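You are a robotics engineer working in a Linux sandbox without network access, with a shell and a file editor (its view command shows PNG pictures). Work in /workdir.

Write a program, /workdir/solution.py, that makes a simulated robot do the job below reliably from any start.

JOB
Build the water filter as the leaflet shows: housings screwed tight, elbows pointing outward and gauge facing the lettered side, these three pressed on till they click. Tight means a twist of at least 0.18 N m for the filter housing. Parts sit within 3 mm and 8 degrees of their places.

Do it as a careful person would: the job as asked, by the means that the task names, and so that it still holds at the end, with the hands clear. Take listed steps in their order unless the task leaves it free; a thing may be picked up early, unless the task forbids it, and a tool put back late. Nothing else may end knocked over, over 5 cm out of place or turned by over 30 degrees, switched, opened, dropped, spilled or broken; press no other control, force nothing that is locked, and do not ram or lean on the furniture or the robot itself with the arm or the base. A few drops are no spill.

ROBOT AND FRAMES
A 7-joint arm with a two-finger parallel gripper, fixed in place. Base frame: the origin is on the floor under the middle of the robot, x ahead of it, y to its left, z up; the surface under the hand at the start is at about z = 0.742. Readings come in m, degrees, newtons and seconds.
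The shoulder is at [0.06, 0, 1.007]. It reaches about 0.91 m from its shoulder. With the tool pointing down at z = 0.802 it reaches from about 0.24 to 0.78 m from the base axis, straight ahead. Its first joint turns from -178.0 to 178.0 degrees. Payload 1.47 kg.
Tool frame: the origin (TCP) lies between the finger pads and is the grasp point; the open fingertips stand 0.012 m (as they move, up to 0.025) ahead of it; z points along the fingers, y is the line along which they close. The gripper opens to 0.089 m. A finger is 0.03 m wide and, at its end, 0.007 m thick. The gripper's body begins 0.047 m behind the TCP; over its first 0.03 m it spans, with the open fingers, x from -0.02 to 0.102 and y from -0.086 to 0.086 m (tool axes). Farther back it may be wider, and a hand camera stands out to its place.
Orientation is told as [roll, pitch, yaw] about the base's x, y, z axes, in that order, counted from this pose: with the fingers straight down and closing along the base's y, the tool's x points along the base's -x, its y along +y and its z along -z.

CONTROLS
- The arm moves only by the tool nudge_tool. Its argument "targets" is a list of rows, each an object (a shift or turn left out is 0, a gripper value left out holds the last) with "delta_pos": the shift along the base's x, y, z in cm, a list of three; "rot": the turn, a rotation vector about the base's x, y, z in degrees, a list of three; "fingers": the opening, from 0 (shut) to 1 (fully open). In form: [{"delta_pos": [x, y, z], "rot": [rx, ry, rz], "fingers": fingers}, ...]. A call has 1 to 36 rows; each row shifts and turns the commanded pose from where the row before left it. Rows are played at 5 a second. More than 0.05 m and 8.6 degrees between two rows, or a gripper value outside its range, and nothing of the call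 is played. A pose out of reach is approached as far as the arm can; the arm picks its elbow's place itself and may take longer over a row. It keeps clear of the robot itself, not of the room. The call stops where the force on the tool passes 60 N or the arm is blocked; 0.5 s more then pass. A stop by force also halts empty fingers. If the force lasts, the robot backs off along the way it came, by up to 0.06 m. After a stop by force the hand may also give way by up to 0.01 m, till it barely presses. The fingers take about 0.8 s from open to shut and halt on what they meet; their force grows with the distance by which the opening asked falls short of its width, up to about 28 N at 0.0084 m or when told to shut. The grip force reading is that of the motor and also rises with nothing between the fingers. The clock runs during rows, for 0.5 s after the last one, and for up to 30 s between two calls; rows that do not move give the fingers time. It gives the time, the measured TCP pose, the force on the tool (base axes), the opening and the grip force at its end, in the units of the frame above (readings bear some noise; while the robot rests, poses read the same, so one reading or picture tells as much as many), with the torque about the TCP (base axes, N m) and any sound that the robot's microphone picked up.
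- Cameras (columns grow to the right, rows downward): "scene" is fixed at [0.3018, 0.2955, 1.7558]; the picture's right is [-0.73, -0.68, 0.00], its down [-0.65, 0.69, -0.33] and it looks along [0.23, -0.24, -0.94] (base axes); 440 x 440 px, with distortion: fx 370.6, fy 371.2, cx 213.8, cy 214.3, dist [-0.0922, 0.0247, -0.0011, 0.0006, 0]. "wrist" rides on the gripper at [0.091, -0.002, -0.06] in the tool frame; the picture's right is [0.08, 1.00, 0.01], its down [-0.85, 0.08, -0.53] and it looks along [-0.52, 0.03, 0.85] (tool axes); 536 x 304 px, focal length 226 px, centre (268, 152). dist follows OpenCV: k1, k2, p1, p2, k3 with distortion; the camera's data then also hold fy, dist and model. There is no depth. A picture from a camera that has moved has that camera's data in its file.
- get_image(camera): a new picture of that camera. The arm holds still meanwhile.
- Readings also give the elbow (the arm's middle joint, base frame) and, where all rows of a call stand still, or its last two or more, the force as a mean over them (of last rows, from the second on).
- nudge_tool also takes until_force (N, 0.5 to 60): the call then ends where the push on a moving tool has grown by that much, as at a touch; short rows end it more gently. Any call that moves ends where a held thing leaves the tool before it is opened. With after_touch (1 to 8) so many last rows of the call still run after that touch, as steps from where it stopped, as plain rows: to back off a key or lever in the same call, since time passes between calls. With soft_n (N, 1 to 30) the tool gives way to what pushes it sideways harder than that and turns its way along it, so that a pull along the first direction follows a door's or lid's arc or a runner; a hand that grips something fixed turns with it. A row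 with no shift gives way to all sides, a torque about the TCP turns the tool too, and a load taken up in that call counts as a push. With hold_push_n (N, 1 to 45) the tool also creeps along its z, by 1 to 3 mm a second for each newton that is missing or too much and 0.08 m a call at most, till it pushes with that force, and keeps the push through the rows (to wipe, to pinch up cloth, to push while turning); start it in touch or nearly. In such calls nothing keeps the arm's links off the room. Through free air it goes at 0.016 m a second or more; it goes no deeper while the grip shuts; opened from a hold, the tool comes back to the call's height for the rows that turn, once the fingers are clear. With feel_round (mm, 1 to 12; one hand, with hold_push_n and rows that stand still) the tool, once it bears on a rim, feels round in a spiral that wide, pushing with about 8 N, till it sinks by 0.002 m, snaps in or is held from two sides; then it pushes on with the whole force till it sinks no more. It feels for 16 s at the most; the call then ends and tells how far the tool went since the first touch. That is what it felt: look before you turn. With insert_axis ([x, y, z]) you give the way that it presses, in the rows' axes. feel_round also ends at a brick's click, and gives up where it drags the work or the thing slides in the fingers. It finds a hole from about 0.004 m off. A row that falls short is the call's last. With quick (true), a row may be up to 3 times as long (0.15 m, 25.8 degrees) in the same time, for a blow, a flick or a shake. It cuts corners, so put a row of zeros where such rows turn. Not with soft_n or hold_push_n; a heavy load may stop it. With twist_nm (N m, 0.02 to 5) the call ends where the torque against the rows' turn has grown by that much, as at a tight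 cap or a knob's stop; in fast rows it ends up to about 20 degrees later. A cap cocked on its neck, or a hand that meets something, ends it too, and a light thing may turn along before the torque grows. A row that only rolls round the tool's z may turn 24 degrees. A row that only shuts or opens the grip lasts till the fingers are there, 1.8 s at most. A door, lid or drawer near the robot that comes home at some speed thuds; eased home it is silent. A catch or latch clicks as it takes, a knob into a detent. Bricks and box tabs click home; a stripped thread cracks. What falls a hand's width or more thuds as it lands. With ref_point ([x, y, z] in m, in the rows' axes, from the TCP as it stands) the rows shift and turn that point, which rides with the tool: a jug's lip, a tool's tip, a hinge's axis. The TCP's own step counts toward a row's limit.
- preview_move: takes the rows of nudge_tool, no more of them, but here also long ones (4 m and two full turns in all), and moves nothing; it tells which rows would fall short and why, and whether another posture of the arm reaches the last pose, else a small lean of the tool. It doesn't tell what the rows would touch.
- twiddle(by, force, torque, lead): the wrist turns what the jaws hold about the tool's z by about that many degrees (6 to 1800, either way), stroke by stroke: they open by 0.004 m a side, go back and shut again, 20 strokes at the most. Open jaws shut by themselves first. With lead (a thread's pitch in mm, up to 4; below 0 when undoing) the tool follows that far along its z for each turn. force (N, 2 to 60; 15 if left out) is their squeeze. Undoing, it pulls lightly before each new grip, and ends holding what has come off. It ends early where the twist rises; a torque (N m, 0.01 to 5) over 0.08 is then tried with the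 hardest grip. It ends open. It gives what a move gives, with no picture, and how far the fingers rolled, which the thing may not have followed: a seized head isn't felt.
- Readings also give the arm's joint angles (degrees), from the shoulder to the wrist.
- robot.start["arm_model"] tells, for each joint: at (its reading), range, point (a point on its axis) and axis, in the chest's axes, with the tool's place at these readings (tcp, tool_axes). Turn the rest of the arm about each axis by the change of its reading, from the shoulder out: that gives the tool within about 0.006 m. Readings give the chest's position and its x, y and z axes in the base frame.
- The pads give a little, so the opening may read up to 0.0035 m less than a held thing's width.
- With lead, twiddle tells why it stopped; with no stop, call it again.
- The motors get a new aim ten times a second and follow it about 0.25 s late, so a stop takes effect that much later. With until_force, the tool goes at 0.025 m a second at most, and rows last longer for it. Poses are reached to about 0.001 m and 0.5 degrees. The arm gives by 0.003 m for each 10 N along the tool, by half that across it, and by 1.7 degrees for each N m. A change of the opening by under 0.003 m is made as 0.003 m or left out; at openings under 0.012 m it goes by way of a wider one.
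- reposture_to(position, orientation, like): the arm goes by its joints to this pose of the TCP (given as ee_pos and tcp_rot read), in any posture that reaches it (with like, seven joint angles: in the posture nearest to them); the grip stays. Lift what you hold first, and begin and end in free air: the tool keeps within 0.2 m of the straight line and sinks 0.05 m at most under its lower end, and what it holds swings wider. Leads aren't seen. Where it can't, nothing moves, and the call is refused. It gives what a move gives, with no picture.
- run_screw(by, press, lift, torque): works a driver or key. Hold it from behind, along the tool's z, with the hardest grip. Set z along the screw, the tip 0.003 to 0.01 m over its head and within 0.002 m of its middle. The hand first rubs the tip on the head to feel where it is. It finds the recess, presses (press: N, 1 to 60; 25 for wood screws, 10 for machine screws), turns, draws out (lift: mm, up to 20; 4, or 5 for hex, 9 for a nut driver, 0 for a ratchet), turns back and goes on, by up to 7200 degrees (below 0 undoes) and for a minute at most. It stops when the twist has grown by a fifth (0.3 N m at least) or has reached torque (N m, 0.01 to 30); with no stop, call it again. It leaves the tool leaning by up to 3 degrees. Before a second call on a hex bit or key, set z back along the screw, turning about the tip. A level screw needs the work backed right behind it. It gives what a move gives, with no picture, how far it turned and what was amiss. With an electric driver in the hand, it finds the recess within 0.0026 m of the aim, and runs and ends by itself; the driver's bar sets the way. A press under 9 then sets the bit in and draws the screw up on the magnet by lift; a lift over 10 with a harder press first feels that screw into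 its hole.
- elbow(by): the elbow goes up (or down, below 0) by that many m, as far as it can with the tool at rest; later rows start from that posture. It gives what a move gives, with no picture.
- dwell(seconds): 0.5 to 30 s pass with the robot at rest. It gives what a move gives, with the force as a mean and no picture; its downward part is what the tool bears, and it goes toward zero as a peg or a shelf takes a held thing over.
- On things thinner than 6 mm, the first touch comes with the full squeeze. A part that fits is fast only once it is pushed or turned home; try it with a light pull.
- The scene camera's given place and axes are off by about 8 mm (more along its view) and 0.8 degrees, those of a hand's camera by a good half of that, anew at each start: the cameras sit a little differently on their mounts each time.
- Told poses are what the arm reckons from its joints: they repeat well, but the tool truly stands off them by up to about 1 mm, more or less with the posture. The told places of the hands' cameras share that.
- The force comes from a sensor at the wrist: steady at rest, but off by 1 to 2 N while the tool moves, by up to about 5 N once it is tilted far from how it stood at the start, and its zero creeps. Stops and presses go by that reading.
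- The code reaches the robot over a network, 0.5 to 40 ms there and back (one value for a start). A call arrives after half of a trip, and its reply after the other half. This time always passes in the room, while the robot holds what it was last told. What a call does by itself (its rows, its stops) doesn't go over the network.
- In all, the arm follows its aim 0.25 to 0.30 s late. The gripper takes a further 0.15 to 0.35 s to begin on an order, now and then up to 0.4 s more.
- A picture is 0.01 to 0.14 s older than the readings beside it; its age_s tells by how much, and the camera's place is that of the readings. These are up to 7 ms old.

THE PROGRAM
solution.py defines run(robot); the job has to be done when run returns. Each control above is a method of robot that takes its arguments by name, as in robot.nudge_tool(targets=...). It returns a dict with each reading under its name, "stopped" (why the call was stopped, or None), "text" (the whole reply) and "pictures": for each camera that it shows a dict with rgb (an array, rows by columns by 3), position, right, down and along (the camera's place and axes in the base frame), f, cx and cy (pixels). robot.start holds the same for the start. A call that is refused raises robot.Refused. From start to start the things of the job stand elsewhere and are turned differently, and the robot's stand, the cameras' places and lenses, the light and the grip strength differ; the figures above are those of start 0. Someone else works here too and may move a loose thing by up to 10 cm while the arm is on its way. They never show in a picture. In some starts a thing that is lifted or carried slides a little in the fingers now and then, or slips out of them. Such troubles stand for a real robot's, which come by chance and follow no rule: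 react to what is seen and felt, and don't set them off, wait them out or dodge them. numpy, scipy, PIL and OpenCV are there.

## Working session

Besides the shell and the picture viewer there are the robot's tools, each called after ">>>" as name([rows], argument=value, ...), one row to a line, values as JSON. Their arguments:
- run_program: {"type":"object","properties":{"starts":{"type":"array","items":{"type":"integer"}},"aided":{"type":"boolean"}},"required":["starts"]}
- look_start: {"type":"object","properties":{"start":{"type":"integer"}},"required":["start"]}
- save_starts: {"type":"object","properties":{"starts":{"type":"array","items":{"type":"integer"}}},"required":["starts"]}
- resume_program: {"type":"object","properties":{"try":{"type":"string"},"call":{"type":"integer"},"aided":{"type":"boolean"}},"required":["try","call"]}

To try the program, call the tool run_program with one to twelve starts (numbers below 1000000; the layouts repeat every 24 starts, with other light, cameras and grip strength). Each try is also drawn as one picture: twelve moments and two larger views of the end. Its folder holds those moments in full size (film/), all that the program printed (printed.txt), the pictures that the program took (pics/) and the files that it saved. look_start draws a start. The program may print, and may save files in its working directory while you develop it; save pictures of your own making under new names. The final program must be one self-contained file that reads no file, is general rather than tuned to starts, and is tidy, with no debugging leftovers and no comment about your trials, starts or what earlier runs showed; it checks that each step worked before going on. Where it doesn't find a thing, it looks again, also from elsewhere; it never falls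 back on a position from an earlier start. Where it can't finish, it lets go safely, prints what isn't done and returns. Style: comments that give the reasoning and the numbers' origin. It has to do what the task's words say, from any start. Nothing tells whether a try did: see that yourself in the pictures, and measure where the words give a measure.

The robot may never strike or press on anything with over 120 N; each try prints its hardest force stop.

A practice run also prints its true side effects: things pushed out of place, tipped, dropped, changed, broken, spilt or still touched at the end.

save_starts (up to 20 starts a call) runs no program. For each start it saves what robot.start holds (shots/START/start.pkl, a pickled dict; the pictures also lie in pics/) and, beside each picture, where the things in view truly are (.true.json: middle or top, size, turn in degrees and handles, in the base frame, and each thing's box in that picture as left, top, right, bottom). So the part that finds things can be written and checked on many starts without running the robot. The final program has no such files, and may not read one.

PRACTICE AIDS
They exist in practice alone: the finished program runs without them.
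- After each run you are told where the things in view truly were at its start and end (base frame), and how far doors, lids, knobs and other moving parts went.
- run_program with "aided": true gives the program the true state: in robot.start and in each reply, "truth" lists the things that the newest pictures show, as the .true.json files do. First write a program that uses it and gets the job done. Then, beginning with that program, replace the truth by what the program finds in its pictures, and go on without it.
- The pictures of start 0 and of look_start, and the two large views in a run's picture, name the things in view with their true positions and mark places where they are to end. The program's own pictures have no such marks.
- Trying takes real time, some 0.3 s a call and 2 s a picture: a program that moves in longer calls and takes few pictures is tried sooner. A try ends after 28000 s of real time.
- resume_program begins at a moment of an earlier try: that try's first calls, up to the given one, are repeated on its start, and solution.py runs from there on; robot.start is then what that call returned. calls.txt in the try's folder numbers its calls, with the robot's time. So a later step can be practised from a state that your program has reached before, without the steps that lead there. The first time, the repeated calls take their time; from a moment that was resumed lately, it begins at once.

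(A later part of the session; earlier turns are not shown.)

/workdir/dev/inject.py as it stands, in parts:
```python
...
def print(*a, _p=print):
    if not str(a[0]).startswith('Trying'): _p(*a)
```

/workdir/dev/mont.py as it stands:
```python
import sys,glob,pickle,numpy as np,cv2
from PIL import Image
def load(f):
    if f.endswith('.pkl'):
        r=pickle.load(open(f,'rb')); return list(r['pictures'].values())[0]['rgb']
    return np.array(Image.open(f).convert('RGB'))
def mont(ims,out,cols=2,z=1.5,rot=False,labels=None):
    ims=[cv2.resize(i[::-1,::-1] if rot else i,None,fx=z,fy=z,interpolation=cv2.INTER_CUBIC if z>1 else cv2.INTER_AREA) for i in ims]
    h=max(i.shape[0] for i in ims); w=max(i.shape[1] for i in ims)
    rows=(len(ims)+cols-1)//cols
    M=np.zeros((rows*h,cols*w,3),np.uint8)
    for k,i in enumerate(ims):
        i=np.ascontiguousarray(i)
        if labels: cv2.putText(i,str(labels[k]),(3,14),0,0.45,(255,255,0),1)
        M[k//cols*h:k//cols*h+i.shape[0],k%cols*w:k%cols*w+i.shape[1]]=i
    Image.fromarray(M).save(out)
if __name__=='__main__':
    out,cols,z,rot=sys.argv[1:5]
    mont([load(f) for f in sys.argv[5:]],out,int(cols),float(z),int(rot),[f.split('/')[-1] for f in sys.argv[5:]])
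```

```bash
cd /workdir && awk '/^> mount_part inlet/{f=1} f' runs/036_start44/log.txt | cut -c1-300 | head -60; cat dev/debug.py | head -120
```

```text
> mount_part inlet elbow (call 497)
  fetch inlet elbow (call 497)
  approach inlet elbow (call 497)
    # 498 t974.6 nud 3  [0.56, -0.1745, 0.95] [-0.1, 0.0, 164.5] F [-0.21, 0.33, -0.56] T [-0.04, -0.03, -0.01] w 0.0445 0.0 q3,7 -8.4 -5.2  Q [-12, 12, -8, 105, 2, 63, -5] E [0.17, -0.03, 1.28]
  pass_over  (call 498)
    # 499 t981.1 nud 29  [0.3928, -0.3418, 0.8329] [-0.1, -7.8, -22.1] F [-0.17, -0.13, -0.92] T [-0.01, -0.08, -0.01] w 0.0445 0.0 q3,7 -32.8 142.8  Q [-14, 11, -33, 132, 17, 33, 143] E [0.15, -0.05, 1.29]
    # 500 t982.5 nud 4  [0.3922, -0.3428, 0.8215] [-0.1, -7.8, -22.0] F [-0.11, 0.21, -0.53] T [-0.03, -0.03, -0.02] w 0.0445 0.0 q3,7 -32.0 141.0  Q [-14, 12, -32, 132, 19, 31, 141] E [0.16, -0.05, 1.28]
   loose v83 inlet elbow 0.99 moved [-0.1 -0.3  0. ]  ERR [-0.6  0.4  0.6 -0.6] tilt 0/0.0
  take inlet elbow (call 501)
   grip heading 156 tilt -8 w 30.7 tips [ 5.  -0.  14.4]
    # 502 t983.8 nud 3  [0.3927, -0.3427, 0.8217] [0.3, -8.2, -23.6] F [-0.38, 0.17, -0.47] T [-0.01, -0.09, -0.02] w 0.0445 0.0 q3,7 -32.0 142.0  Q [-14, 12, -32, 132, 20, 31, 142] E [0.16, -0.05, 1.28]
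    # 503 t986.8 nud 12 {'until_force': 3.5} [0.3928, -0.3428, 0.7873] [-0.1, -7.9, -23.5] F [-0.4, -0.1, -0.6] T [0.02, -0.08, 0.0] w 0.0445 0.0 q3,7 -28.8 137.5  Q [-16, 18, -29, 133, 26, 26, 138] E [0.18, -0.06, 1.27]
    # 504 t988.6 nud 3  [0.3927, -0.3429, 0.7879] [-0.1, -7.8, -23.5] F [-0.3, 0.04, -0.35] T [0.0, -0.07, -0.01] w 0.0307 28.1 q3,7 -29.0 137.6  Q [-16, 18, -29, 133, 25, 27, 138] E [0.18, -0.06, 1.27]
   load v84 inlet elbow 0.95 slid [ 0.5 -0.1  0.1]  ERR [-1.4 -0.3  0.5 -0.5] tilt 0/0.2
  put_on inlet elbow (call 505)
  line_up inlet elbow (call 505)
  pass_over inlet elbow (call 505)
    # 506 t996.6 nud 36  [0.5008, -0.0844, 0.9605] [-0.3, -8.1, -143.7] F [-0.3, 0.3, -0.6] T [-0.04, -0.04, 0.02] w 0.0307 28.2 q3,7 -18.2 -42.4  Q [10, 1, -18, 116, -6, 69, -42] E [0.12, -0.01, 1.3]
   TRUE SLIDE call 506 nudge_tool [-2.3 -1.2 -0. ] tilt 1 yaw 127.0
    # 507 t1000.8 nud 18  [0.5579, 0.0526, 0.9279] [-0.1, -8.0, -15.7] F [-0.07, 0.03, -0.52] T [0.04, -0.06, -0.01] w 0.0307 28.1 q3,7 -8.6 -154.8  Q [16, 3, -9, 122, -4, 48, -155] E [0.13, 0.01, 1.3]
   TRUE SLIDE call 507 nudge_tool [-4.7  1.   0. ] tilt 2 yaw -106.0
    # 508 t1003.0 nud 8  [0.5594, 0.0532, 0.8435] [-0.1, -8.0, -15.3] F [-0.26, -0.03, -0.8] T [-0.01, -0.05, -0.02] w 0.0307 27.7 q3,7 -12.0 -156.5  Q [19, 12, -12, 127, -1, 34, -156] E [0.17, 0.03, 1.28]
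   load v85 inlet elbow 0.89 slid [ 7.5 -1.8  1.1]  ERR [-6.9  1.1 -0.8 -0.3] tilt 2/0.1
  !! check_load v85 call 509 score 0.89 the inlet elbow has slid in the fingers
  recover inlet elbow (call 509)
  withdraw inlet elbow (call 509)
    # 510 t1004.5 nud 4  [0.5595, 0.0532, 0.8436] [-0.1, -8.0, -15.3] F [-0.41, 0.09, -0.68] T [0.02, -0.09, -0.02] w 0.0307 27.9 q3,7 -12.0 -156.5  Q [19, 12, -12, 127, -1, 34, -156] E [0.17, 0.03, 1.28]
  park inlet elbow (call 510)
  pass_over inlet elbow (call 510)
    # 511 t1013.4 nud 27  [0.5806, 0.1958, 0.8144] [0.2, -8.0, -165.1] F [-0.31, 0.17, -0.53] T [0.0, -0.06, 0.01] w 0.0307 27.6 q3,7 -24.5 -5.0  Q [41, 35, -24, 96, 16, 60, -5] E [0.23, 0.12, 1.22]
    # 512 t1014.5 elb 0 {'by': 0.3} [0.5809, 0.1963, 0.8148] [-0.2, -8.2, -165.0] F [-0.3, -0.2, -0.8] T [0.03, -0.02, 0.0] w 0.0307 27.9 q3,7 -11.4 0.1 ['out of reach, approached as far as the arm can: row 1'] Q [30, 33, -11, 97, 8, 59, 0] E [0.24, 0.09, 1.22]
    # 513 t1015.9 nud 4  [0.5795, 0.1962, 0.812] [0.3, -8.1, -165.1] F [-0.21, 0.04, -0.55] T [0.01, -0.04, 0.0] w 0.0307 28.3 q3,7 -11.7 0.5  Q [30, 33, -12, 97, 8, 59, 0] E [0.24, 0.09, 1.22]
    # 514 t1020.7 nud 27 {'until_force': 3.5} [0.5798, 0.1964, 0.7867] [0.3, -8.1, -165.1] F [-0.2, -0.1, -0.5] T [0.02, -0.03, 0.0] w 0.0307 28.3 q3,7 -11.1 0.2 ["stopped in row 21: the force on the tool changed by as much as was asked; the commanded pose now lies on the row's line, as far along as
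  let_go inlet elbow (call 514)
    # 515 t1022.3 nud 3  [0.5798, 0.1964, 0.7867] [0.3, -8.1, -165.1] F [-0.22, -0.04, -0.55] T [0.02, -0.02, 0.0] w 0.0408 0.0 q3,7 -11.1 0.2  Q [30, 36, -11, 98, 8, 56, 0] E [0.25, 0.1, 1.22]
    # 516 t1023.9 nud 5  [0.5798, 0.1961, 0.8215] [0.3, -8.1, -165.1] F [-0.42, 0.25, -0.47] T [-0.04, -0.03, 0.01] w 0.0408 0.0 q3,7 -11.4 0.8  Q [30, 32, -11, 97, 7, 60, 1] E [0.24, 0.09, 1.23]
  go_home  (call 516)
    # 517 t1027.9 nud 17  [0.5797, 0.1965, 0.9995] [0.3, -7.9, -165.0] F [-0.32, 0.25, -0.31] T [-0.05, -0.05, 0.02] w 0.0408 0.1 q3,7 -11.5 2.7  Q [29, 23, -12, 80, 5, 85, 3] E [0.21, 0.07, 1.25]
    # 518 t1031.1 nud 13  [0.4495, 0.0004, 1.0594] [0.2, -7.5, 174.5] F [-0.24, -0.25, -0.53] T [0.0, 0.02, 0.0] w 0.0408 0.0 q3,7 -19.0 8.5  Q [21, -12, -19, 112, -3, 86, 8] E [0.06, -0.02, 1.3]
    # 519 t1032.7 nud 5  [0.4496, -0.0001, 1.0598] [0.0, 0.2, -180.0] F [-0.07, 0.01, -0.41] T [0.0, -0.01, -0.01] w 0.0408 0.1 q3,7 -19.9 5.9  Q [24, -19, -20, 120, -6, 78, 6] E [0.02, -0.03, 1.3]
  overview  (call 519)
  views_from  (call 519)
    # 520 t1034.5 nud 3  [0.4496, -0.0001, 1.0598] [0.0, 0.2, 180.0] F [-0.23, -0.04, -0.36] T [0.0, -0.03, 0.0] w 0.0 18.4 q3,7 -19.9 5.9  Q [24, -19, -20, 120, -6, 78, 6] E [0.02, -0.03, 1.3]
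    # 521 t1038.7 nud 18  [0.4275, -0.3635, 1.0404] [-0.1, 27.5, -179.7] F [-0.07, -0.09, -0.57] T [0.01, -0.06, -0.05] w 0.0 18.9 q3,7 -71.8 -45.5  Q [28, -23, -72, 119, -2, 49, -46] E [-0.0, -0.09, 1.28]
    # 523 t1041.6 nud 11  [0.4277, -0.1697, 1.0402] [-0.1, 28.0, -180.0] F [-0.16, 0.34, -0.52] T [0.06, -0.08, -0.03] w 0.0 19.5 q3,7 -32.1 -17.3  Q [7, -39, -32, 144, -12, 45, -17] E [-0.09, -0.04, 1.26]
    # 525 t1044.4 nud 11  [0.4277, 0.0233, 1.0404] [-0.1, 28.0, -180.0] F [-0.25, 0.36, -0.71] T [0.04, -0.11, -0.04] w 0.0 18.9 q3,7 -5.0 10.6  Q [10, -44, -5, 152, -9, 44, 11] E [-0.1, -0.03, 1.26]
    # 527 t1047.3 nud 11  [0.4272, 0.2171, 1.0401] [-0.1, 28.0, -179.9] F [-0.04, 0.63, -0.55] T [-0.01, -0.04, -0.07] w 0.0 18.8 q3,7 21.3 37.9  Q [13, -29, 21, 140, -7, 44, 38] E [-0.04, -0.0, 1.29]
    # 529 t1050.1 nud 11  [0.6071, 0.2163, 1.0402] [-0.1, 28.0, -180.0] F [0.19, 0.17, -0.62] T [-0.03, -0.05, -0.07] w 0.0 18.7 q3,7 20.2 36.2  Q [5, 4, 20, 110, -19, 42, 36] E [0.12, 0.02, 1.3]
    # 531 t1053.0 nud 11  [0.6078, 0.0232, 1.0404] [-0.1, 28.0, -180.0] F [-0.16, -0.18, -0.75] T [0.04, -0.13, -0.04] w 0.0 18.7 q3,7 7.1 3.2  Q [-5, -6, 7, 122, -1, 36, 3] E [0.08, 0.0, 1.3]
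    # 533 t1055.8 nud 11  [0.6076, -0.1702, 1.0406] [-0.1, 28.0, -180.0] F [-0.11, 0.08, -0.55] T [0.01, -0.1, -0.06] w 0.0 18.9 q3,7 -6.9 -29.0  Q [-13, 0, -7, 115, 15, 40, -29] E [0.11, -0.02, 1.3]
    # 535 t1058.7 nud 11  [0.6068, -0.364, 1.0406] [-0.1, 28.0, -180.0] F [-0.35, 0.0, -0.47] T [0.0, -0.11, -0.06] w 0.0 18.9 q3,7 -13.5 -52.3  Q [-27, 19, -14, 89, 28, 53, -52] E [0.18, -0.08, 1.27]
  take_stock  (call 536)
  mount_part inlet elbow (call 536)
  fetch inlet elbow (call 536)
  approach inlet elbow (call 536)
    # 537 t1065.5 nud 3  [0.6068, -0.364, 1.0406] [-0.1, 28.0, -180.0] F [-0.18, 0.06, -0.64] T [0.05, -0.08, -0.03] w 0.0445 0.1 q3,7 -13.5 -52.3  Q [-27, 19, -14, 89, 28, 53, -52] E [0.18, -0.08, 1.27]
  pass_over  (call 537)
    # 538 t1070.0 nud 27  [0.5933, 0.0083, 0.932] [5.4, 9.8, -171.0] F [-0.4, 1.2, -1.1] T [-0.17, -0.12, -0.06] w 0.0536 0.0 q3,7 -0.9 -2.5 ['stops so far: 1, the hardest at 68 N', 'stopped in row 20: the force on the tool passed its limit at 68 N (the readings are from after the stop); the command
    # 539 t1072.2 nud 8  [0.5917, -0.1215, 0.9549] [-0.7, 16.2, -173.7] F [-0.35, -0.25, -0.43] T [0.04, -0.07, -0.04] w 0.0544 0.1 q3,7 -6.5 -27.9 ['stops so far: 1, the hardest at 68 N'] Q [-8, 5, -6, 118, 10, 43, -28] E [0.14, -0.02, 1.29]
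   WAY a move was stopped (stopped in row 20: the force on the tool passed its limit at 68 N (the readings are from after the stop); the commanded pose is now the measured one) [[607.0, -364.0, 1040.0, 0, 152, -34, 542], [607.0, -364.0, 1040.0, 0, 152, -34, 542], [607.0, -364.0, 1040.0, 0, 152, -34,


# ======================= development recorder (not part of the final file)
import pickle, time, traceback
np.set_printoptions(precision=1, suppress=True, linewidth=200)
_L = []; _V = []; _S = {}
def log(*a): _L.append(' '.join(str(x) for x in a))
def _true(t, size):
    yaw = t['yaw'] + (180 if 'inlet' in t['name'] else -90 if 'gauge' in t['name'] else 0)
    P = pose([*t['centre'][:2], t['foot_top_z'][0]], turn('z', yaw))
    if 'elbow' in t['name']: P = P @ pose([-4.8 * size, 0, 0])
    if 'head' in t['name']: P = P @ pose([0, -23.2 * size, HEAD_HEIGHT * size])
    return P
def _err(name, P, size):
    T = [t for t in _S.get('truth') or [] if t['name'] == name]
    if not T: return ''
    t = min(T, key=lambda t: np.linalg.norm((_true(t, size) - P)[:3, 3])); Q = _true(t, size)
    yaw = wrap(bearing(P[:3, 0]) - bearing(Q[:3, 0])) if any(w in name for w in ('head', 'elbow', 'gauge')) else 0
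    return f" ERR {np.r_[(P - Q)[:3, 3] * 1e3, yaw]} tilt {t['tilt']}/{lean(P):.1f}"
class _Rec:
    def __init__(s, r): s.r = r; s.start = r.start; s.Refused = r.Refused; s.n = 0
    def __getattr__(s, name):
        def f(**k):
            s.n += 1
            try: r = getattr(s.r, name)(**k)
            except s.Refused as e: log('    #', s.n, name, 'REFUSED', e); raise
            if name == 'get_image': _S['truth'] = r.get('truth'); _S['pic'] = list(r['pictures'].values())[0]; _S['n'] = s.n
            elif 'ee_pos' in r:
                o = {a: b for a, b in k.items() if a not in ('targets', 'position', 'orientation', 'like')}
                ex = [l[:150] for l in r['text'].split('\n') if not l.startswith(('t:', 'ee_pos', 'tcp_rot', 'contact_force:', 'ft_torque:', 'gripper_w', 'grip_force', 'joint', 'elbow', 'chest', 'mean', 'truth'))]
                log('    #', s.n, f"t{r['t']}", name[:3], len(k.get('targets', [])), o or '', r['ee_pos'], r['tcp_rot'], 'F', r.get('mean force', r['contact_force']), 'T', r['ft_torque'], 'w', r['gripper_width'], r['grip_force'], 'q3,7', r['joint angles'][2], r['joint angles'][6], ex or '', 'Q', [round(q) for q in r['joint angles']], 'E', [round(e, 2) for e in r['elbow']])
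            if 'elbow' in r: _S['low'] = min(_S.get('low', (9, 0)), (r['elbow'][2], s.n)); _S['q3'] = max(_S.get('q3', 0), abs(r['joint angles'][2])); _S['twist'] = max(_S.get('twist', 0) * (r['gripper_width'] < 0.043), r['ft_torque'][2])
            B = _S.get('builder')
            if B and B.held and r.get('truth'):
                tool = pose(r['ee_pos'], turn('xyz', r['tcp_rot']) @ hand_axes(180)) if 'ee_pos' in r else B.arm.tool
                T = [t for t in r['truth'] if t['name'] == B.held.kind.name]
                if T:
                    t = min(T, key=lambda t: np.linalg.norm(tool[:3, 3] - t['centre'])); c = apply(np.linalg.inv(tool), t['centre']) * 1e3
                    if _S.get('inhand') is not None and np.linalg.norm(c - _S['inhand']) > 2.2: log('   TRUE SLIDE call', s.n, name, c - _S['inhand'], 'tilt', t['tilt'], 'yaw', t['yaw'])
                    _S['inhand'] = c
            else: _S['inhand'] = None
            return r
        return f
def _hook(cls, name):
    f = getattr(cls, name)
    def g(self, *a, **k):
        _S['builder'] = self; b = self.bench; part = next((x for x in a if isinstance(x, Part)), self.held); grip = self.grip
        before = part.pose.copy() if part else None; head = b.head.copy() if b else None
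        if not name.startswith(('track', 'look', 'check', 'height')): log('>' if name == 'mount_part' and not a[0].setbacks else ' ', name, part.kind.name if part else a[0].name if a and isinstance(a[0], Kind) else a[0].kind.name if a and isinstance(a[0], Step) else '', f'(call {self.arm.robot.n})')
        if name == 'take': T = part.pose @ a[1].tool; log('   grip', 'heading %.0f tilt %.0f w %.1f' % (heading_of(T), np.degrees(np.arcsin(T[2, 0])), a[1].width * 1e3), 'tips', apply(a[1].tool, tip_reach(a[1].width) * UP) * 1e3)
        if name == 'mount_part': _S.setdefault('states', {})[self.arm.robot.n] = (self.mount, b.head, b.size, b.trays, [(p.kind.name, p.pose.copy(), p.seat) for p in b.parts])
        t0 = time.process_time()
        try: r = f(self, *a, **k)
        except Trouble as e:
            if not hasattr(e, 'seen'): e.seen = 1; log('  !!', name, f'v{len(_V) - 1}', 'call', self.arm.robot.n, 'score %.2f' % _S.get('score', 0), e)
            raise
        b = self.bench; v = f'v{len(_V) - 1}'; sc = '%.2f' % _S.get('score', 0)
        if name == 'look':
            _V.append(dict(pic=_S['pic'], truth=_S['truth'], n=_S['n'], tool=r.tool, w=r.opening, mount=self.mount, head=head, size=b and b.size, trays=b and b.trays,
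                           parts=b and [(p.kind.name, p.pose.copy(), p.seat) for p in b.parts], lost=b and [p.lost for p in b.parts], held=self.held and b.parts.index(self.held), grip=self.held and tuple(self.grip)))
        elif name == 'track_head': log('   head', v, sc, 'moved', np.r_[(b.head - head)[:2, 3] * 1e3, turn_between(head, b.head)[2]], _err('filter head', b.head, b.size))
        elif name == 'track_load': log('   load', v, part.kind.name, sc, 'slid', (r[0] - part.pose)[:3, 3] * 1e3, _err(part.kind.name, part.pose, b.size))
        elif name == 'track_loose': log('   loose', v, part.kind.name, sc, 'moved', (part.pose - before)[:3, 3] * 1e3, _err(part.kind.name, part.pose, b.size))
        elif name == 'height_over_seat': log('   seat', v, part.kind.name, sc, 'height', r if r is None else round(r, 1), _err(part.kind.name, part.pose, b.size))
        elif name == 'measure_head': log('   mount', self.mount[:3, 3] * 1e3, turn_between(np.eye(4), self.mount), 'size %.4f' % (b.size * 1e3), _err('filter head', b.head, b.size))
        elif name == 'find': log('   found', a[0].name, _S.pop('scores'), 'cpu %.0f' % (time.process_time() - t0), [(f[:3, 3] * 1e3).round().tolist() + [round(lean(f))] for f in r])
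        elif name == 'look_closer': log('   found', part.kind.name, _S.pop('scores'), 'cpu 0', [(part.pose[:3, 3] * 1e3).round().tolist() + [round(lean(part.pose))]]); log('   loose', v, part.kind.name, '%.2f' % r, _err(part.kind.name, part.pose, b.size))
        elif name == 'find_parts':
            _S['truth'] = self.arm.robot.start.get('truth')
            for p in b.parts: log('   found', p.kind.name, p.pose[:3, 3] * 1e3, _err(p.kind.name, p.pose, b.size))
            log('   trays', [np.linalg.norm(t[1:3] - t[:2], axis=1) * 1e3 for t in b.trays])
        elif name == 'tighten': log('   tight', r, 'twist %.2f' % _S.get('twist', 0))
        return r
    setattr(cls, name, g)
for _c in (Scout, Handler, Builder):
    for _n in [n for n in vars(_c) if not n.startswith('_') and callable(getattr(_c, n)) and n not in ('travel', 'hover', 'listening')]: _hook(_c, _n)
_follow = Arm.follow
def _f(self, poses, step=0.035):
    a = self.aim
    try: return _follow(self, poses, step)
    except Trouble as e:
        log('   WAY', e, [(p[:3, 3] * 1e3).round().tolist() + [round(heading_of(p)), round(lean(p)), round(wrist_angle(p)), round(1e3 * np.linalg.norm(wrist_at(p) - SHOULDER))] for p in [a, *poses]]); raise
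Arm.follow = _f
_search = search
def search(*a, **k):
    r = _search(*a, **k); _S.setdefault('scores', []).append([round(float(s), 2) for s, _ in r[:5]]); return r
_refit = refit
def refit(*a, **k):
    r = _refit(*a, **k); _S['score'] = r[1]; return r
_run = run
def run(robot):
    t0 = time.process_time(); rec = _Rec(robot)
    try: _run(rec)
    except Exception: print(traceback.format_exc()[-700:]); log(traceback.format_exc())
    log('END calls', rec.n, 'pictures', len(_V), 'cpu', round(time.process_time() - t0), 'lowest elbow', _S.get('low'), 'q3', _S.get('q3'))
    open('log.txt', 'w').write('\n'.join(_L) + '\n')
    for v in _V: v['pic'] = {k: x for k, x in v['pic'].items() if k != 'rgb'}
    pickle.dump(dict(views=_V, states=_S.get('states')), open('views.pkl', 'wb'))
```

```bash
cd /workdir && grep WAY runs/036_start44/log.txt | cut -c160-2000; ls runs/036_start41/film | head -20
```

```text
the measured one) [[607.0, -364.0, 1040.0, 0, 152, -34, 542], [607.0, -364.0, 1040.0, 0, 152, -34, 542], [607.0, -364.0, 1040.0, 0, 152, -34, 542], [606.0, -340.0, 1040.0, 1, 153, -33, 532], [604.0, -315.0, 1031.0, 1, 154, -31, 518], [602.0, -291.0, 1021.0, 2, 156, -30, 506], [601.0, -267.0, 1011.0, 3, 157, -29, 494], [599.0, -243.0, 1002.0, 3, 158, -27, 482], [597.0, -218.0, 992.0, 4, 159, -26, 472], [596.0, -194.0, 983.0, 4, 161, -24, 462], [594.0, -170.0, 973.0, 5, 162, -23, 454], [592.0, -146.0, 963.0, 6, 163, -21, 446], [590.0, -122.0, 954.0, 6, 164, -19, 440], [589.0, -97.0, 944.0, 7, 165, -17, 435], [587.0, -73.0, 934.0, 8, 167, -16, 431], [585.0, -49.0, 925.0, 8, 168, -14, 428], [584.0, -25.0, 915.0, 9, 169, -12, 426], [582.0, -0.0, 906.0, 10, 170, -10, 426], [580.0, 24.0, 896.0, 10, 171, -8, 427], [579.0, 48.0, 886.0, 11, 173, -6, 430], [577.0, 72.0, 877.0, 11,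 174, -4, 434], [575.0, 96.0, 867.0, 12, 175, -2, 439], [574.0, 121.0, 858.0, 13, 176, 0, 446], [572.0, 145.0, 848.0, 13, 178, 2, 453], [570.0, 169.0, 838.0, 14, 179, 4, 463], [568.0, 193.0, 831.0, 15, 180, 6, 473]]
00_0s.png
01_45s.png
02_120s.png
03_174s.png
04_245s.png
05_386s.png
06_533s.png
07_819s.png
08_962s.png
09_1127s.png
10_1394s.png
11_1610s.png
```

View /workdir/runs/036_start41/film.png

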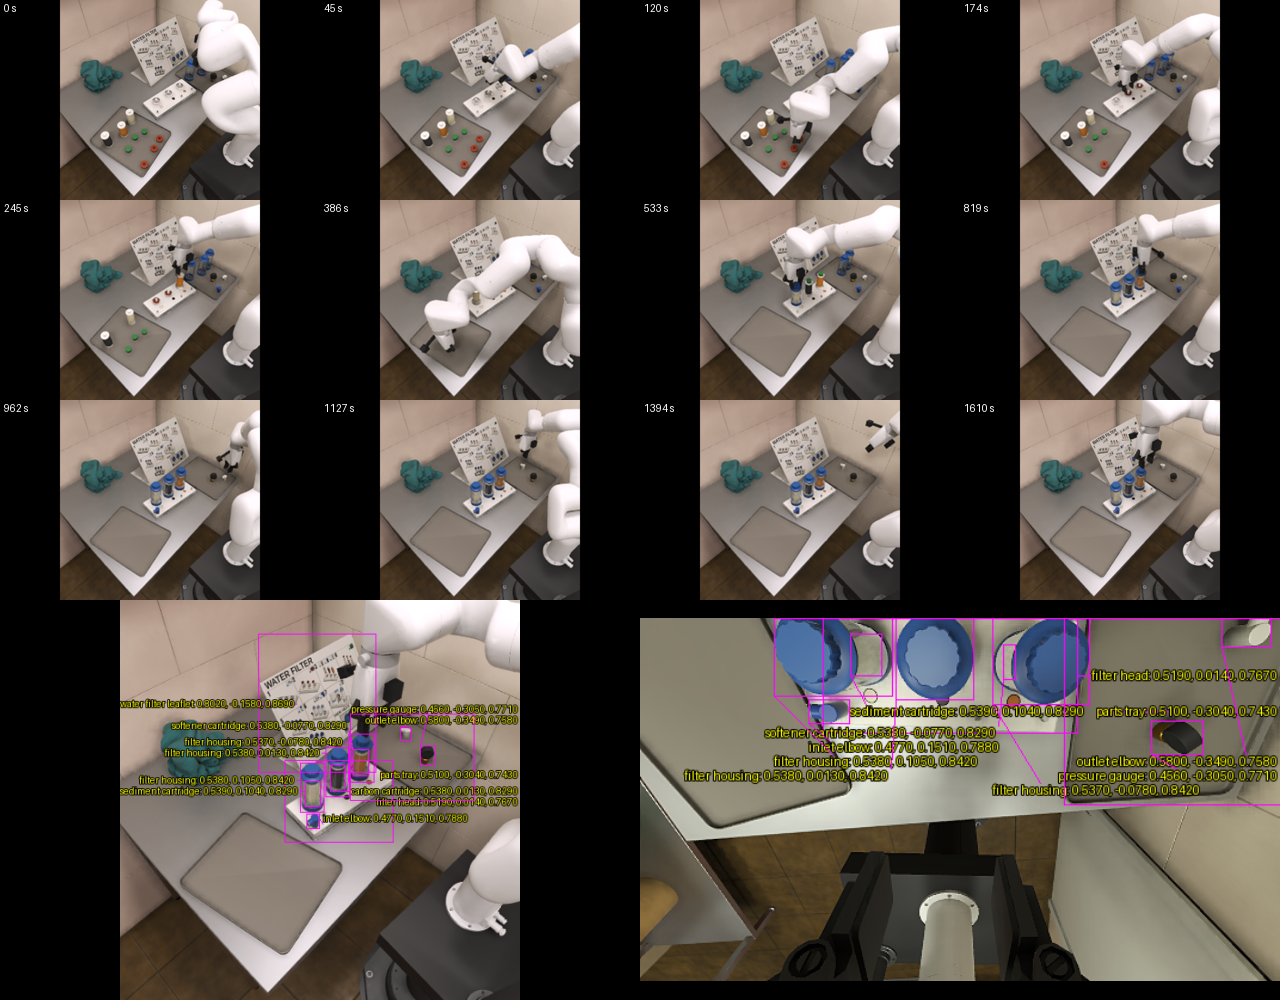

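```bash
cd /workdir && cat dev/util.py 2>/dev/null | head -60; python - <<'E'
import pickle,numpy as np
np.set_printoptions(precision=3,suppress=True,linewidth=200)
V=pickle.load(open('runs/036_start44/views.pkl','rb'))['views']
for i in (85,86,93,94,101,102,109,110,113):
    v=V[i]; h=v['head']; print(i,v['n'],h[:3,3],np.degrees(np.arctan2(h[1,0],h[0,0])).round(1), v['lost'] and [p[0] for p,l in zip(v['parts'],v['lost']) if l])
V=pickle.load(open('runs/036_start41/views.pkl','rb'))['views']
print(V[86]['trays'])
print([t for t in V[-1]['truth'] if 'tray' in t['name']])
E
```

```text
import sys,pickle,glob,time,os
sys.path.insert(0,'/workdir/dev')
os.environ['OMP_NUM_THREADS']='1'; os.environ['OPENBLAS_NUM_THREADS']='1'
from mont import mont
for f in sorted(glob.glob('/workdir/src/*.py')): exec(compile(open(f).read(),f,'exec'))
np.set_printoptions(precision=2,suppress=True,linewidth=170)
KINDS={k.name:k for k in [WASHER,CAP,HOUSING,GAUGE,INLET,OUTLET,*CARTRIDGES.values()]}
def crop(view,items,W=240,H=240,pad=14):
    uv=np.vstack([view.outline(s,f)[1] for s,f in items]) if items else np.zeros((0,2))
    box=uv if len(uv) and pad is not None else np.array([[0,0],[536,304.]]); pad=pad or 0
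    c=(box.min(0)+box.max(0))/2; k=min(W/(np.ptp(box[:,0])+pad),H/(np.ptp(box[:,1])+pad))
    A=np.array([[-k,0,W/2+k*c[0]],[0,-k,H/2+k*c[1]]]); im=cv2.warpAffine(np.clip(view.rgb,0,255).astype(np.uint8),A,(W,H),flags=cv2.INTER_CUBIC)
    for q in uv@A[:,:2].T+A[:,2]: cv2.circle(im,tuple(np.round(q).astype(int).tolist()),1,(255,0,255),-1)
    return im
def true_pose(t,size):
    yaw=t['yaw']+(180 if 'inlet' in t['name'] else -90 if 'gauge' in t['name'] else 0)
    P=pose([*t['centre'][:2],t['foot_top_z'][0]],turn('z',yaw))
    if 'elbow' in t['name']: P=P@pose([-4.8*size,0,0])
    if 'head' in t['name']: P=P@pose([0,-23.2*size,HEAD_HEIGHT*size])
    return P
def err(P,Q): return np.r_[(P-Q)[:3,3]*1e3,wrap(bearing(P[:3,0])-bearing(Q[:3,0]))].round(1)
from PIL import Image
def load_run(d):
    d=glob.glob(f'/workdir/runs/{d}')[-1]; V=pickle.load(open(d+'/views.pkl','rb'))['views']
    F=sorted(glob.glob(d+'/pics/*wrist*.png'),key=lambda f:(int(f.split('/')[-1].split('_')[0]),f))[-len(V):]
    assert len(F)==len(V),(len(F),len(V))
    for v,f in zip(V,F): v['file']=f
    return V
def view_of(v):
    return View(dict(v['pic'],rgb=np.array(Image.open(v['file']).convert('RGB'))),v['tool'],v['w'],v['mount'])
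def bench_of(v):
    b=Bench(v['head'],v['size']); b.trays=v['trays']
    for n,P,s in v['parts']: p=Part(KINDS[n],P.copy()); p.seat=s; b.parts.append(p)
    return b
def zoom(w,shape,F,box,k,gain=1):
    x0,y0,x1,y1=box; A=np.array([[-k,0,k*x1],[0,-k,k*y1]],float)
    im=cv2.warpAffine(np.clip(w.rgb*gain,0,255).astype(np.uint8),A,(int(k*(x1-x0)),int(k*(y1-y0))),flags=cv2.INTER_CUBIC)
    pts,e,n,wt=w.find_edges(shape,F,3)
    for q in w.project(apply(F,pts))@A[:,:2].T+A[:,2]: cv2.circle(im,tuple(np.round(q).astype(int).tolist()),1,(255,0,255),-1)
    for q in (e@A[:,:2].T+A[:,2])[wt>.1]: cv2.circle(im,tuple(np.round(q).astype(int).tolist()),1,(0,255,0),-1)
    return im
85 509 [ 0.543 -0.079  0.776] -105.6 []
86 522 [ 0.543 -0.079  0.776] -105.6 []
93 536 [ 0.543 -0.079  0.776] -105.6 []
94 546 [ 0.894 -0.183  0.776] -175.5 []
101 560 [ 0.894 -0.183  0.776] -175.5 []
102 567 [ 0.894 -0.183  0.776] -175.5 []
109 581 [ 0.894 -0.183  0.776] -175.5 []
110 586 [ 0.543 -0.056  0.776] -105.8 ['inlet elbow']
113 598 [ 0.543 -0.056  0.776] -105.8 []
[array([[0.579, 0.51 , 0.75 ],
       [0.264, 0.414, 0.75 ],
       [0.342, 0.159, 0.75 ],
       [0.657, 0.256, 0.75 ]]), array([[ 0.66 , -0.156,  0.75 ],
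       [ 0.334, -0.19 ,  0.75 ],
       [ 0.362, -0.453,  0.75 ],
       [ 0.688, -0.418,  0.75 ]])]
[{'name': 'parts tray', 'centre': [0.51, -0.304, 0.743], 'size': [0.27, 0.334, 0.013], 'yaw': -84.0, 'tilt': 0, 'foot_top_z': [0.736, 0.75]}]
```

```bash
cd /workdir && cat src/c_vision.py
```

```text
# ------------------------------------------------------------------ vision

# Hue range (degrees) and least saturation of each paint, after white balance.
PAINTS = {'red': (-32, 30, 0.35), 'green': (100, 175, 0.22), 'blue': (195, 245, 0.33),
          'orange': (5, 45, 0.4), 'brass': (20, 60, 0.35)}
# The step in log brightness (for cream: in yellowness) that is a full edge.
STEPS = {'black': -0.4, 'hole': -0.35, 'dark': -0.12,
         'white': 0.2, 'pale': 0.15, 'bevel': 0.15, 'cream': 0.1}
# What a step the other way counts for.
REVERSED = {'white': 0.5, 'pale': 1, 'bevel': 1}
# A true match bears out 0.55 to 1 of its outline, a chance one mostly less than
# half. Where a part is expected, even a weak match will do.
WEAK, FAIR, GOOD, CLEAR = 0.42, 0.5, 0.6, 0.7


def ramp(value, middle, width):
    return np.clip(0.5 + (value - middle) / width, 0, 1)


def sample(image, pixels, way=cv2.INTER_LINEAR):
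    """An image's values at an array of pixels of two or three dimensions."""
    pixels = np.clip(pixels, -9, 9999).astype(np.float32)
    if pixels.ndim == 2:
        return ndimage.map_coordinates(image, pixels.T[::-1], order=1, mode='nearest')
    return cv2.remap(image, pixels, None, way, borderMode=cv2.BORDER_REPLICATE)


class View:
    """A picture of the hand camera, with the hand's state at that time."""

    def __init__(self, picture, tool, opening, mount):
        self.told = pose(picture['position'], np.stack(
            [picture[k] for k in ('right', 'down', 'along')], 1))
        self.camera = self.told @ mount
        self.focal = picture['f']
        self.centre = np.array([picture['cx'], picture['cy']]) - 0.5
        self.tool, self.opening = tool, opening
        self.rgb = picture['rgb'].astype(np.float32)
        # Table, trays and head are grey or white and fill most of any view.
        some = self.rgb[::4, ::4].reshape(-1, 3)
        some = some[(some.min(1) > 0.6 * some.max(1)) & (some.min(1) > 40)
                    & (some.max(1) < 245)]
        if len(some):
            self.rgb /= np.median(some / some.mean(1, keepdims=True), 0)
        self.soft = cv2.GaussianBlur(self.rgb, (0, 0), 0.6)
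        self.hue = cv2.cvtColor(self.soft, cv2.COLOR_RGB2HSV)[..., 0]
        self.least, self.most = self.soft.min(2), self.soft.max(2)
        # The 10 keeps the grain in dark places from passing for colour.
        self.saturation = (self.most - self.least) / (self.most + 10)
        self.tints = {}

    @property
    def eye(self):
        return self.camera[:3, 3]

    def project(self, points):
        p = (points - self.eye) @ self.camera[:3, :3]
        return self.centre + self.focal * p[..., :2] / np.maximum(p[..., 2:], 1e-4)

    def sees(self, points):
        """Which points are in the picture and not behind a finger."""
        pixels = self.project(points)
        free = ((pixels > 2) & (pixels < np.array(self.hue.shape[::-1]) - 3)).all(-1)
        start = (self.eye - self.tool[:3, 3]) @ self.tool[:3, :3]
        way = (points - self.eye) @ self.tool[:3, :3] + 1e-9
        for box in finger_boxes(self.opening):
            ends = (np.sort(box, 0) + [[-0.6 * MM], [0.6 * MM]] - start)[:, None] / way
            free &= ends.min(0).max(1) > np.minimum(ends.max(0).min(1), 1)
        return free

    def tint(self, colour):
        """An image that rises by about 1 on entering the given colour."""
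        if colour not in self.tints:
            if colour in PAINTS:
                first, last, weak = PAINTS[colour]
                off = abs(wrap(self.hue - (first + last) / 2))
                # In the hand's shadow a paint keeps only half of that saturation.
                image = (ramp(off, (last - first) / 2, -10)
                         * np.maximum(3 * self.saturation / weak - 0.5, 0))
            elif colour == 'cream':
                image = np.log(self.soft + 10) @ [0.5, 0.5, -1] / STEPS[colour]
            else:
                light = self.most if colour in ('black', 'hole') else self.least
                image = np.log(light + 10) / STEPS[colour]
            self.tints[colour] = image.astype(np.float32)
        return self.tints[colour]

    def patches(self, colour, distance):
        """A mask of where a part of this colour may be."""
        tint = self.tint(colour)
        if colour in PAINTS:
            return tint > 2.2
        # The unpainted colours only count against what lies some 25 mm around.
        size = int(0.05 * self.focal / distance)
        ground = cv2.morphologyEx(tint, cv2.MORPH_OPEN, np.ones((size, size)))
        return ndimage.binary_opening((tint - ground > 1.2) & (self.saturation < 0.3),
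                                      iterations=max(1, size // 16))

    def contrast(self, colours, inner, outer):
        """0 to 1: how well each pair of pixels straddles an edge of its colour."""
        out = np.zeros(inner.shape[:-1])
        for index in np.unique(colours):
            rows, colour = colours == index, COLOURS[index]
            tint = self.tint(colour)
            # Shade alone can halve a paint's saturation; that is not an edge.
            factor = 1.6 if colour in PAINTS else 1
            step = sample(tint, inner[rows]) - factor * sample(tint, outer[rows])
            out[rows] = np.clip(step, 0, 1) + REVERSED.get(colour, 0) * np.clip(-step, 0, 1)
            if colour in ('black', 'white', 'pale', 'bevel'):
                out[rows] *= ramp(sample(self.saturation, inner[rows]), 0.35, -0.2)
        return out

    def outline(self, shape, frame):
        """The visible outline of a shape at `frame` (which includes its scale):
        own points, pixels, outward image normals and colours."""
        points, out, colours = shape.outline(apply(np.linalg.inv(frame), self.eye))
        keep = self.sees(apply(frame, points))
        points, out = points[keep], out[keep]
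        pixels = self.project(apply(frame, points))
        along = np.cross(out, points - apply(np.linalg.inv(frame), self.eye))
        along = unit(self.project(apply(frame, points + 0.1 * unit(along))) - pixels)
        normals = self.project(apply(frame, points + 0.1 * out)) - pixels
        normals -= along * (normals * along).sum(1, keepdims=True)
        return points, pixels, unit(normals), colours[keep]

    def find_edges(self, shape, frame, reach):
        """Pair the outline with the picture's edges up to `reach` pixels off:
        own points, edge pixels, normals and weights."""
        points, pixels, normals, colours = self.outline(shape, frame)
        if not len(points):
            return points, pixels, normals, np.zeros(0)
        steps = np.arange(-reach - 2, reach + 2.01, 0.2)
        across = normals[:, None]
        line = pixels[:, None] + steps[:, None] * across
        slope = np.linalg.norm(ndimage.gaussian_filter1d(
            sample(self.rgb, line, cv2.INTER_CUBIC), 3, axis=1, order=1), axis=2) / 0.2
        peak = ((slope >= np.roll(slope, 1, 1)) & (slope > np.roll(slope, -1, 1))
                & (abs(steps) <= reach))
        weight = (peak * slope / (slope + 10)
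                  * self.contrast(colours, line - 1.5 * across, line + 1.5 * across))
        # Where a bevel shows its edge depends on the light, by about 1 mm.
        weight[colours == COLOURS.index('bevel')] *= 0.05
        best = np.arange(len(points)), (weight * np.exp(-0.5 * (steps / reach) ** 2)).argmax(1)
        return points, line[best], normals, weight[best]


def tally(shape, frame, size, views, shifts=np.zeros((1, 3)), margin=0.0):
    """How much of a shape's outline the pictures bear out, for each shift, and
    how much there is. `margin` (m) widens the test for a coarse search."""
    total, count = np.zeros(len(shifts)), 0
    for view in views:
        points, _, normals, colours = view.outline(shape, scaled(frame, size))
        if not len(points):
            continue
        pixels = view.project(apply(scaled(frame, size), points)[:, None] + shifts)
        distance = np.linalg.norm(frame[:3, 3] - view.eye)
        across = max(1.5, max(margin, 1.3 * MM) * view.focal / distance) * normals[:, None]
        # Shaded white proves little, as any edge will do for it.
        weight = np.where(colours >= COLOURS.index('pale'), 0.4, 1.0)
        total += weight @ view.contrast(colours, pixels - across, pixels + across)
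        count += weight.sum()
    return total, count


def agreement(*arguments, **options):
    """The tally as a share; a few points in sight are not enough for a high one."""
    total, count = tally(*arguments, **options)
    return total / max(count, 15)


def fit(shape, frame, size, views, slack, about=None, reach=5.0):
    """Move a shape onto its edges in the pictures; gives pose and agreement.
    slack is how far it is expected to be off: three shifts (mm) and three
    turns (degrees) in the frame `about`, by default base axes at its origin."""
    about = pose(frame[:3, 3]) if about is None else about
    local = np.linalg.inv(about) @ frame

    def moved(x):
        x = x * slack
        return about @ pose(x[:3] * MM, spin(x[3:])) @ local

    def misses(x, pairs):
        at = scaled(moved(x), size)
        return np.concatenate([((view.project(apply(at, points)) - edges) * normals).sum(1)
                               for view, (points, edges, normals, _) in zip(views, pairs)])

    x = np.zeros(6)
    for span in np.geomspace(reach, 1.5, 6):
        pairs = [view.find_edges(shape, scaled(moved(x), size), span) for view in views]
        strength = np.concatenate([pair[3] for pair in pairs])
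        miss = misses(x, pairs)
        slopes = np.stack([misses(x + 0.01 * e, pairs) - miss for e in np.eye(6)], 1) / 0.01
        step = np.zeros(6)
        for tolerance in span * np.array([1, 0.5, 0.3, 0.3]):
            weighted = slopes.T * strength / (1 + ((miss + slopes @ step) / tolerance) ** 2)
            step = -np.linalg.solve(weighted @ slopes + np.eye(6), weighted @ miss + x)
        x += step
    return moved(x), agreement(shape, moved(x), size, views)[0]


def refit(shape, frame, size, views, slack, about=None):
    """As fit, for a shape that may be too far off for its edges to catch:
    shifts of up to three times the slack are tried first, and so are turns."""
    about = pose(frame[:3, 3]) if about is None else about

    def ladder(slacks, step):
        rungs = [step * np.arange(-n, n + 1) for n in 3 * np.array(slacks) // step]
        return np.array(list(itertools.product(*rungs))) @ about[:3, :3].T

    shifts, pivot, guesses = ladder(slack[:3], 2) * MM, about[:3, 3], []
    for vector in ladder(slack[3:], 7):
        turned = pose(pivot, spin(vector)) @ shifted(frame, -pivot)
        scores = agreement(shape, turned, size, views, shifts, 1.5 * MM)
        guesses.append((scores.max(), shifted(turned, shifts[scores.argmax()])))
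    near = fit(shape, frame, size, views, slack, about)
    far = fit(shape, max(guesses, key=lambda g: g[0])[1], size, views, slack, about)
    # A higher share alone may come from a pose that merely hides what doesn't match.
    gain = tally(shape, far[0], size, views)[0] - tally(shape, near[0], size, views)[0]
    return far if far[1] > near[1] + 0.1 and gain[0] > 0 else near


def right_way_round(kind, frame, size, views):
    """A part's pose or its twin. They differ in what one of them shows and the
    other does not, such as the dial's face; each such edge speaks for its
    pose if it is there and against it if it is not."""
    if kind.twin is None:
        return frame

    def evidence(candidate):
        total, count = tally(kind.shape, candidate, size, views)
        return total[0] - 0.45 * count

    twin = frame @ pose(kind.twin[:3, 3] * size, kind.twin[:3, :3])
    return twin if evidence(twin) > evidence(frame) + 3 else frame


def nearest(views, point):
    """The three views that see a point best."""
    return sorted(views, key=lambda v: np.linalg.norm(v.eye - point) - v.sees(point[None])[0])[:3]


def washer_height(view, seat):
    """How many mm a washer is over its seat, or None if it isn't round the spigot.
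    It slides all the way down unless it hangs cocked on the spigot's tip, and
    from there it covers a part of the collar's rim."""
    ring, rim = (np.mean(sample(view.tint('red'), view.project(apply(seat, points))) > 1.2)
                 for points in (circle(11, 8.5, 36), circle(22, COLLAR_TOP, 36)))
    if rim > 0.08:
        return SPIGOT_TOP - 10 if ring > 0.3 else None
    return 0.0 if ring > 0.6 else None      # the spigot hides a quarter of the ring


def resting(kind, axes, size):
    """The pose of a part that lies turned by `axes` on the plane z = 0."""
    return pose(-UP * size * (kind.shape.hull @ axes[2]).min(), axes)


def apart(found):
    """Of (agreement, pose) pairs those that no better one overlaps, the best first."""
    best = []
    for score, frame in sorted(found, key=lambda f: -f[0]):
        if all(gap(frame, other) > 0.022 for _, other in best):
            best.append((score, frame))
    return best


def search(kind, size, views, spots, rests):
    """All places among `spots` (points of the ground) where a part may rest in
    one of the given ways, as (agreement, pose), the best first."""
    if not len(spots):
        return []
    guesses = []
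    for axes, (colour, key) in itertools.product(rests, kind.keys):
        rest = resting(kind, axes, size)
        key = apply(scaled(rest, size), key)
        points = spots + key[2] * UP
        votes, seen = np.zeros(len(points)), np.zeros(len(points))
        for view in views:
            mask = view.patches(colour, 1.2 * (view.eye[2] - points[0, 2]))
            visible = view.sees(points)
            votes += visible * sample(mask.astype(np.float32), view.project(points))
            seen += visible
        points = points[votes > np.maximum(0.5, 0.55 * seen)]
        # Within a 3 cm cell a part shows the same outline, only shifted.
        cells = np.floor(points[:, :2] / 0.03) @ [1, 1000]
        turns = [0] if kind.side is None and abs(axes[2, 2]) > 0.9 else range(0, 360, 15)
        for cell in np.unique(cells):
            group = points[cells == cell]
            middle = group.mean(0)
            near = nearest(views, middle)
            for yaw in turns:
                frame = pose(middle, turn('z', yaw)) @ shifted(rest, -key)
                scores = agreement(kind.shape, frame, size, near, group - middle, 2.5 * MM)
                guesses.append((scores.max(), shifted(frame, group[scores.argmax()] - middle),
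                                near))
    found, tried = [], []
    for score, frame, near in sorted(guesses, key=lambda g: -g[0]):
        if score > 0.3 and len(tried) < 20 and sum(gap(frame, t) < 0.02 for t in tried) < 4:
            tried.append(frame)
            # A lying part may have an end on a rim.
            slack = (5, 5, 1, 0, 0, 15) if lean(frame) < 10 else (5, 5, 2, 5, 5, 15)
            frame, score = fit(kind.shape, frame, size, near, slack)
            if score > FAIR:
                found.append((score, right_way_round(kind, frame, size, near)))
    return apart(found)


def search_any_way(kind, size, views, spots):
    """As search, for a part that may have fallen. With more ways to match by
    chance, a lying part has to match a little better."""
    lying = [(score - 0.04, frame) for score, frame in search(kind, size, views, spots, kind.rests)]
    return apart(search(kind, size, views, spots, [UPRIGHT]) + lying)


def dot_places(view, height):
    """Round marks of a dot's size on a white ground, in the plane at `height`."""
    step = 1.25 * MM
    line = np.arange(-0.35, 0.35, step)
    grid = np.stack(np.broadcast_arrays(view.eye[0] + line[:, None],
                                        view.eye[1] + line, height), -1)
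    plan = sample(view.tint('dark'), view.project(grid))
    steps = []
    for a in np.arange(12) * np.pi / 6:
        ring = [np.roll(plan, np.round(r * MM / step * np.array([np.cos(a), np.sin(a)]))
                        .astype(int), (0, 1)) for r in (6, 7.5, 11.5)]
        steps.append(np.clip(np.maximum(ring[0], ring[1]) - ring[2], -3, 3))
    # Darker than the ground in every direction, and evenly so.
    roundness = cv2.GaussianBlur(np.min(steps, 0) + np.mean(steps, 0), (0, 0), 1)
    peaks = (roundness == ndimage.maximum_filter(roundness, 13)) & (roundness > 1)
    return grid[peaks][np.argsort(-roundness[peaks])[:16]]


def find_head(view, shape, height):
    """The head in one picture, from any two dots: (agreement, pose, size)."""
    guesses = []
    for a, b in itertools.permutations(dot_places(view, height), 2):
        for first, second in itertools.combinations(DOTS, 2):
            size = np.linalg.norm(b - a) / (second - first)[0]
            if 0.82 * MM < size < 1.2 * MM:
                frame = pose(a, turn('z', bearing(b - a))) @ pose(-size * first)
                guesses.append((agreement(shape, frame, size, [view], margin=2 * MM)[0],
                                frame, size))
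    found = [(0.0, None, None)]
    for _, frame, size in sorted(guesses, key=lambda g: -g[0])[:4]:
        frame, score = fit(shape, frame, size, [view], (5, 5, 5, 0.7, 0.7, 3), reach=4)
        found.append((score, frame, size))
    return max(found, key=lambda f: f[0])


def calibrate(sightings, top):
    """The camera's true seat on the hand, and the head's pose and size, from
    (view, pose, size) sightings of the head from several sides and the
    height at which its top face was felt."""
    pairs = [view.find_edges(HEAD, scaled(frame, size), 1.5)
             for view, frame, size in sightings]
    _, first, first_size = sightings[-1]

    def unpack(x):
        return (pose(x[:3] * MM, spin(x[3:6])),
                pose(first[:3, 3] + x[6:9] * MM, turn('z', bearing(first[:3, 0]) + x[9])),
                first_size * (1 + x[10] / 100))

    def misses(x):
        mount, head, size = unpack(x)
        # The seat is off by some 5 mm and 0.5 degrees, each told pose by 0.3 mm
        # (weighted up, since the errors along an edge are not independent).
        out = [x[:3] / 5, x[3:6] / 0.5, np.repeat([*x[11:], (head[2, 3] - top) / MM], 16)]
        for (view, _, _), (points, edges, normals, weight), error in zip(
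                sightings, pairs, x[11:].reshape(-1, 3)):
            view.camera = view.told @ mount
            pixels = view.project(apply(scaled(head, size), points) + error * MM)
            out.append(((pixels - edges) * normals).sum(1) * np.sqrt(weight))
        return np.concatenate(out)

    x = least_squares(misses, np.zeros(11 + 3 * len(sightings))).x
    return unpack(least_squares(misses, x, loss='soft_l1', f_scale=0.5).x)


def shade(views, shape, frame, points, colour):
    """The median pixel over those of a shape's points where `colour` shows."""
    pixels = []
    for view in views:
        first = shape.colour_at(apply(np.linalg.inv(frame), view.eye), points)
        bare = apply(frame, points[first == COLOURS.index(colour)])
        columns, rows = view.project(bare[view.sees(bare)]).round().astype(int).T
        pixels.append(view.soft[rows, columns])
    return np.median(np.vstack(pixels), 0)


def colour_names(shades):
    """Of three shades the darkest is black; orange holds less blue than cream."""
    black = np.argmin(np.max(shades, 1))
    orange = min((i for i in range(3) if i != black), key=lambda i: shades[i][2] / shades[i][0])
    return [{black: 'black', orange: 'orange'}.get(i, 'cream') for i in range(3)]


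def find_tray(views, inside):
    """The corners of the tray around a point at its rim's height. Going
    outward, each side is a straight step from the dark rim to the table."""
    out = np.arange(0.04, 0.3, 2 * MM)
    fan = np.stack(np.broadcast_arrays(out[:, None], np.linspace(-0.08, 0.08, 11), 0), -1)
    sides = []
    for yaw in range(360):
        points = apply(pose(inside, turn('z', yaw)), fan)
        steps = []
        for view in views:
            light = sample(view.tint('pale'), view.project(points))
            seen = view.sees(points.reshape(-1, 3)).reshape(light.shape)
            # From outside, the rim's outer wall would pass for more rim.
            seen[out < (view.eye - inside) @ turn('z', yaw)[:, 0] - 0.03] = False
            steps.append(np.clip(light[2:] - light[:-2], -4, 4) * seen[2:] * seen[:-2])
        profile = np.percentile(np.sum(steps, 0), 35, axis=1)
        # The first strong step counts; the head's edge may follow it.
        first = np.argmax(profile > 0.45 * profile.max())
        peak = first + profile[first:first + 3].argmax()
        sides.append((profile[peak], out[1 + peak]))
    strength, distance = np.reshape(sides, (4, 90, 2)).T
    yaw = strength.sum(1).argmax()
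    a, b, c, d = distance[yaw]
    return apply(pose(inside, turn('z', yaw)), [[a, b, 0], [-c, b, 0], [-c, -d, 0], [a, -d, 0]])
```

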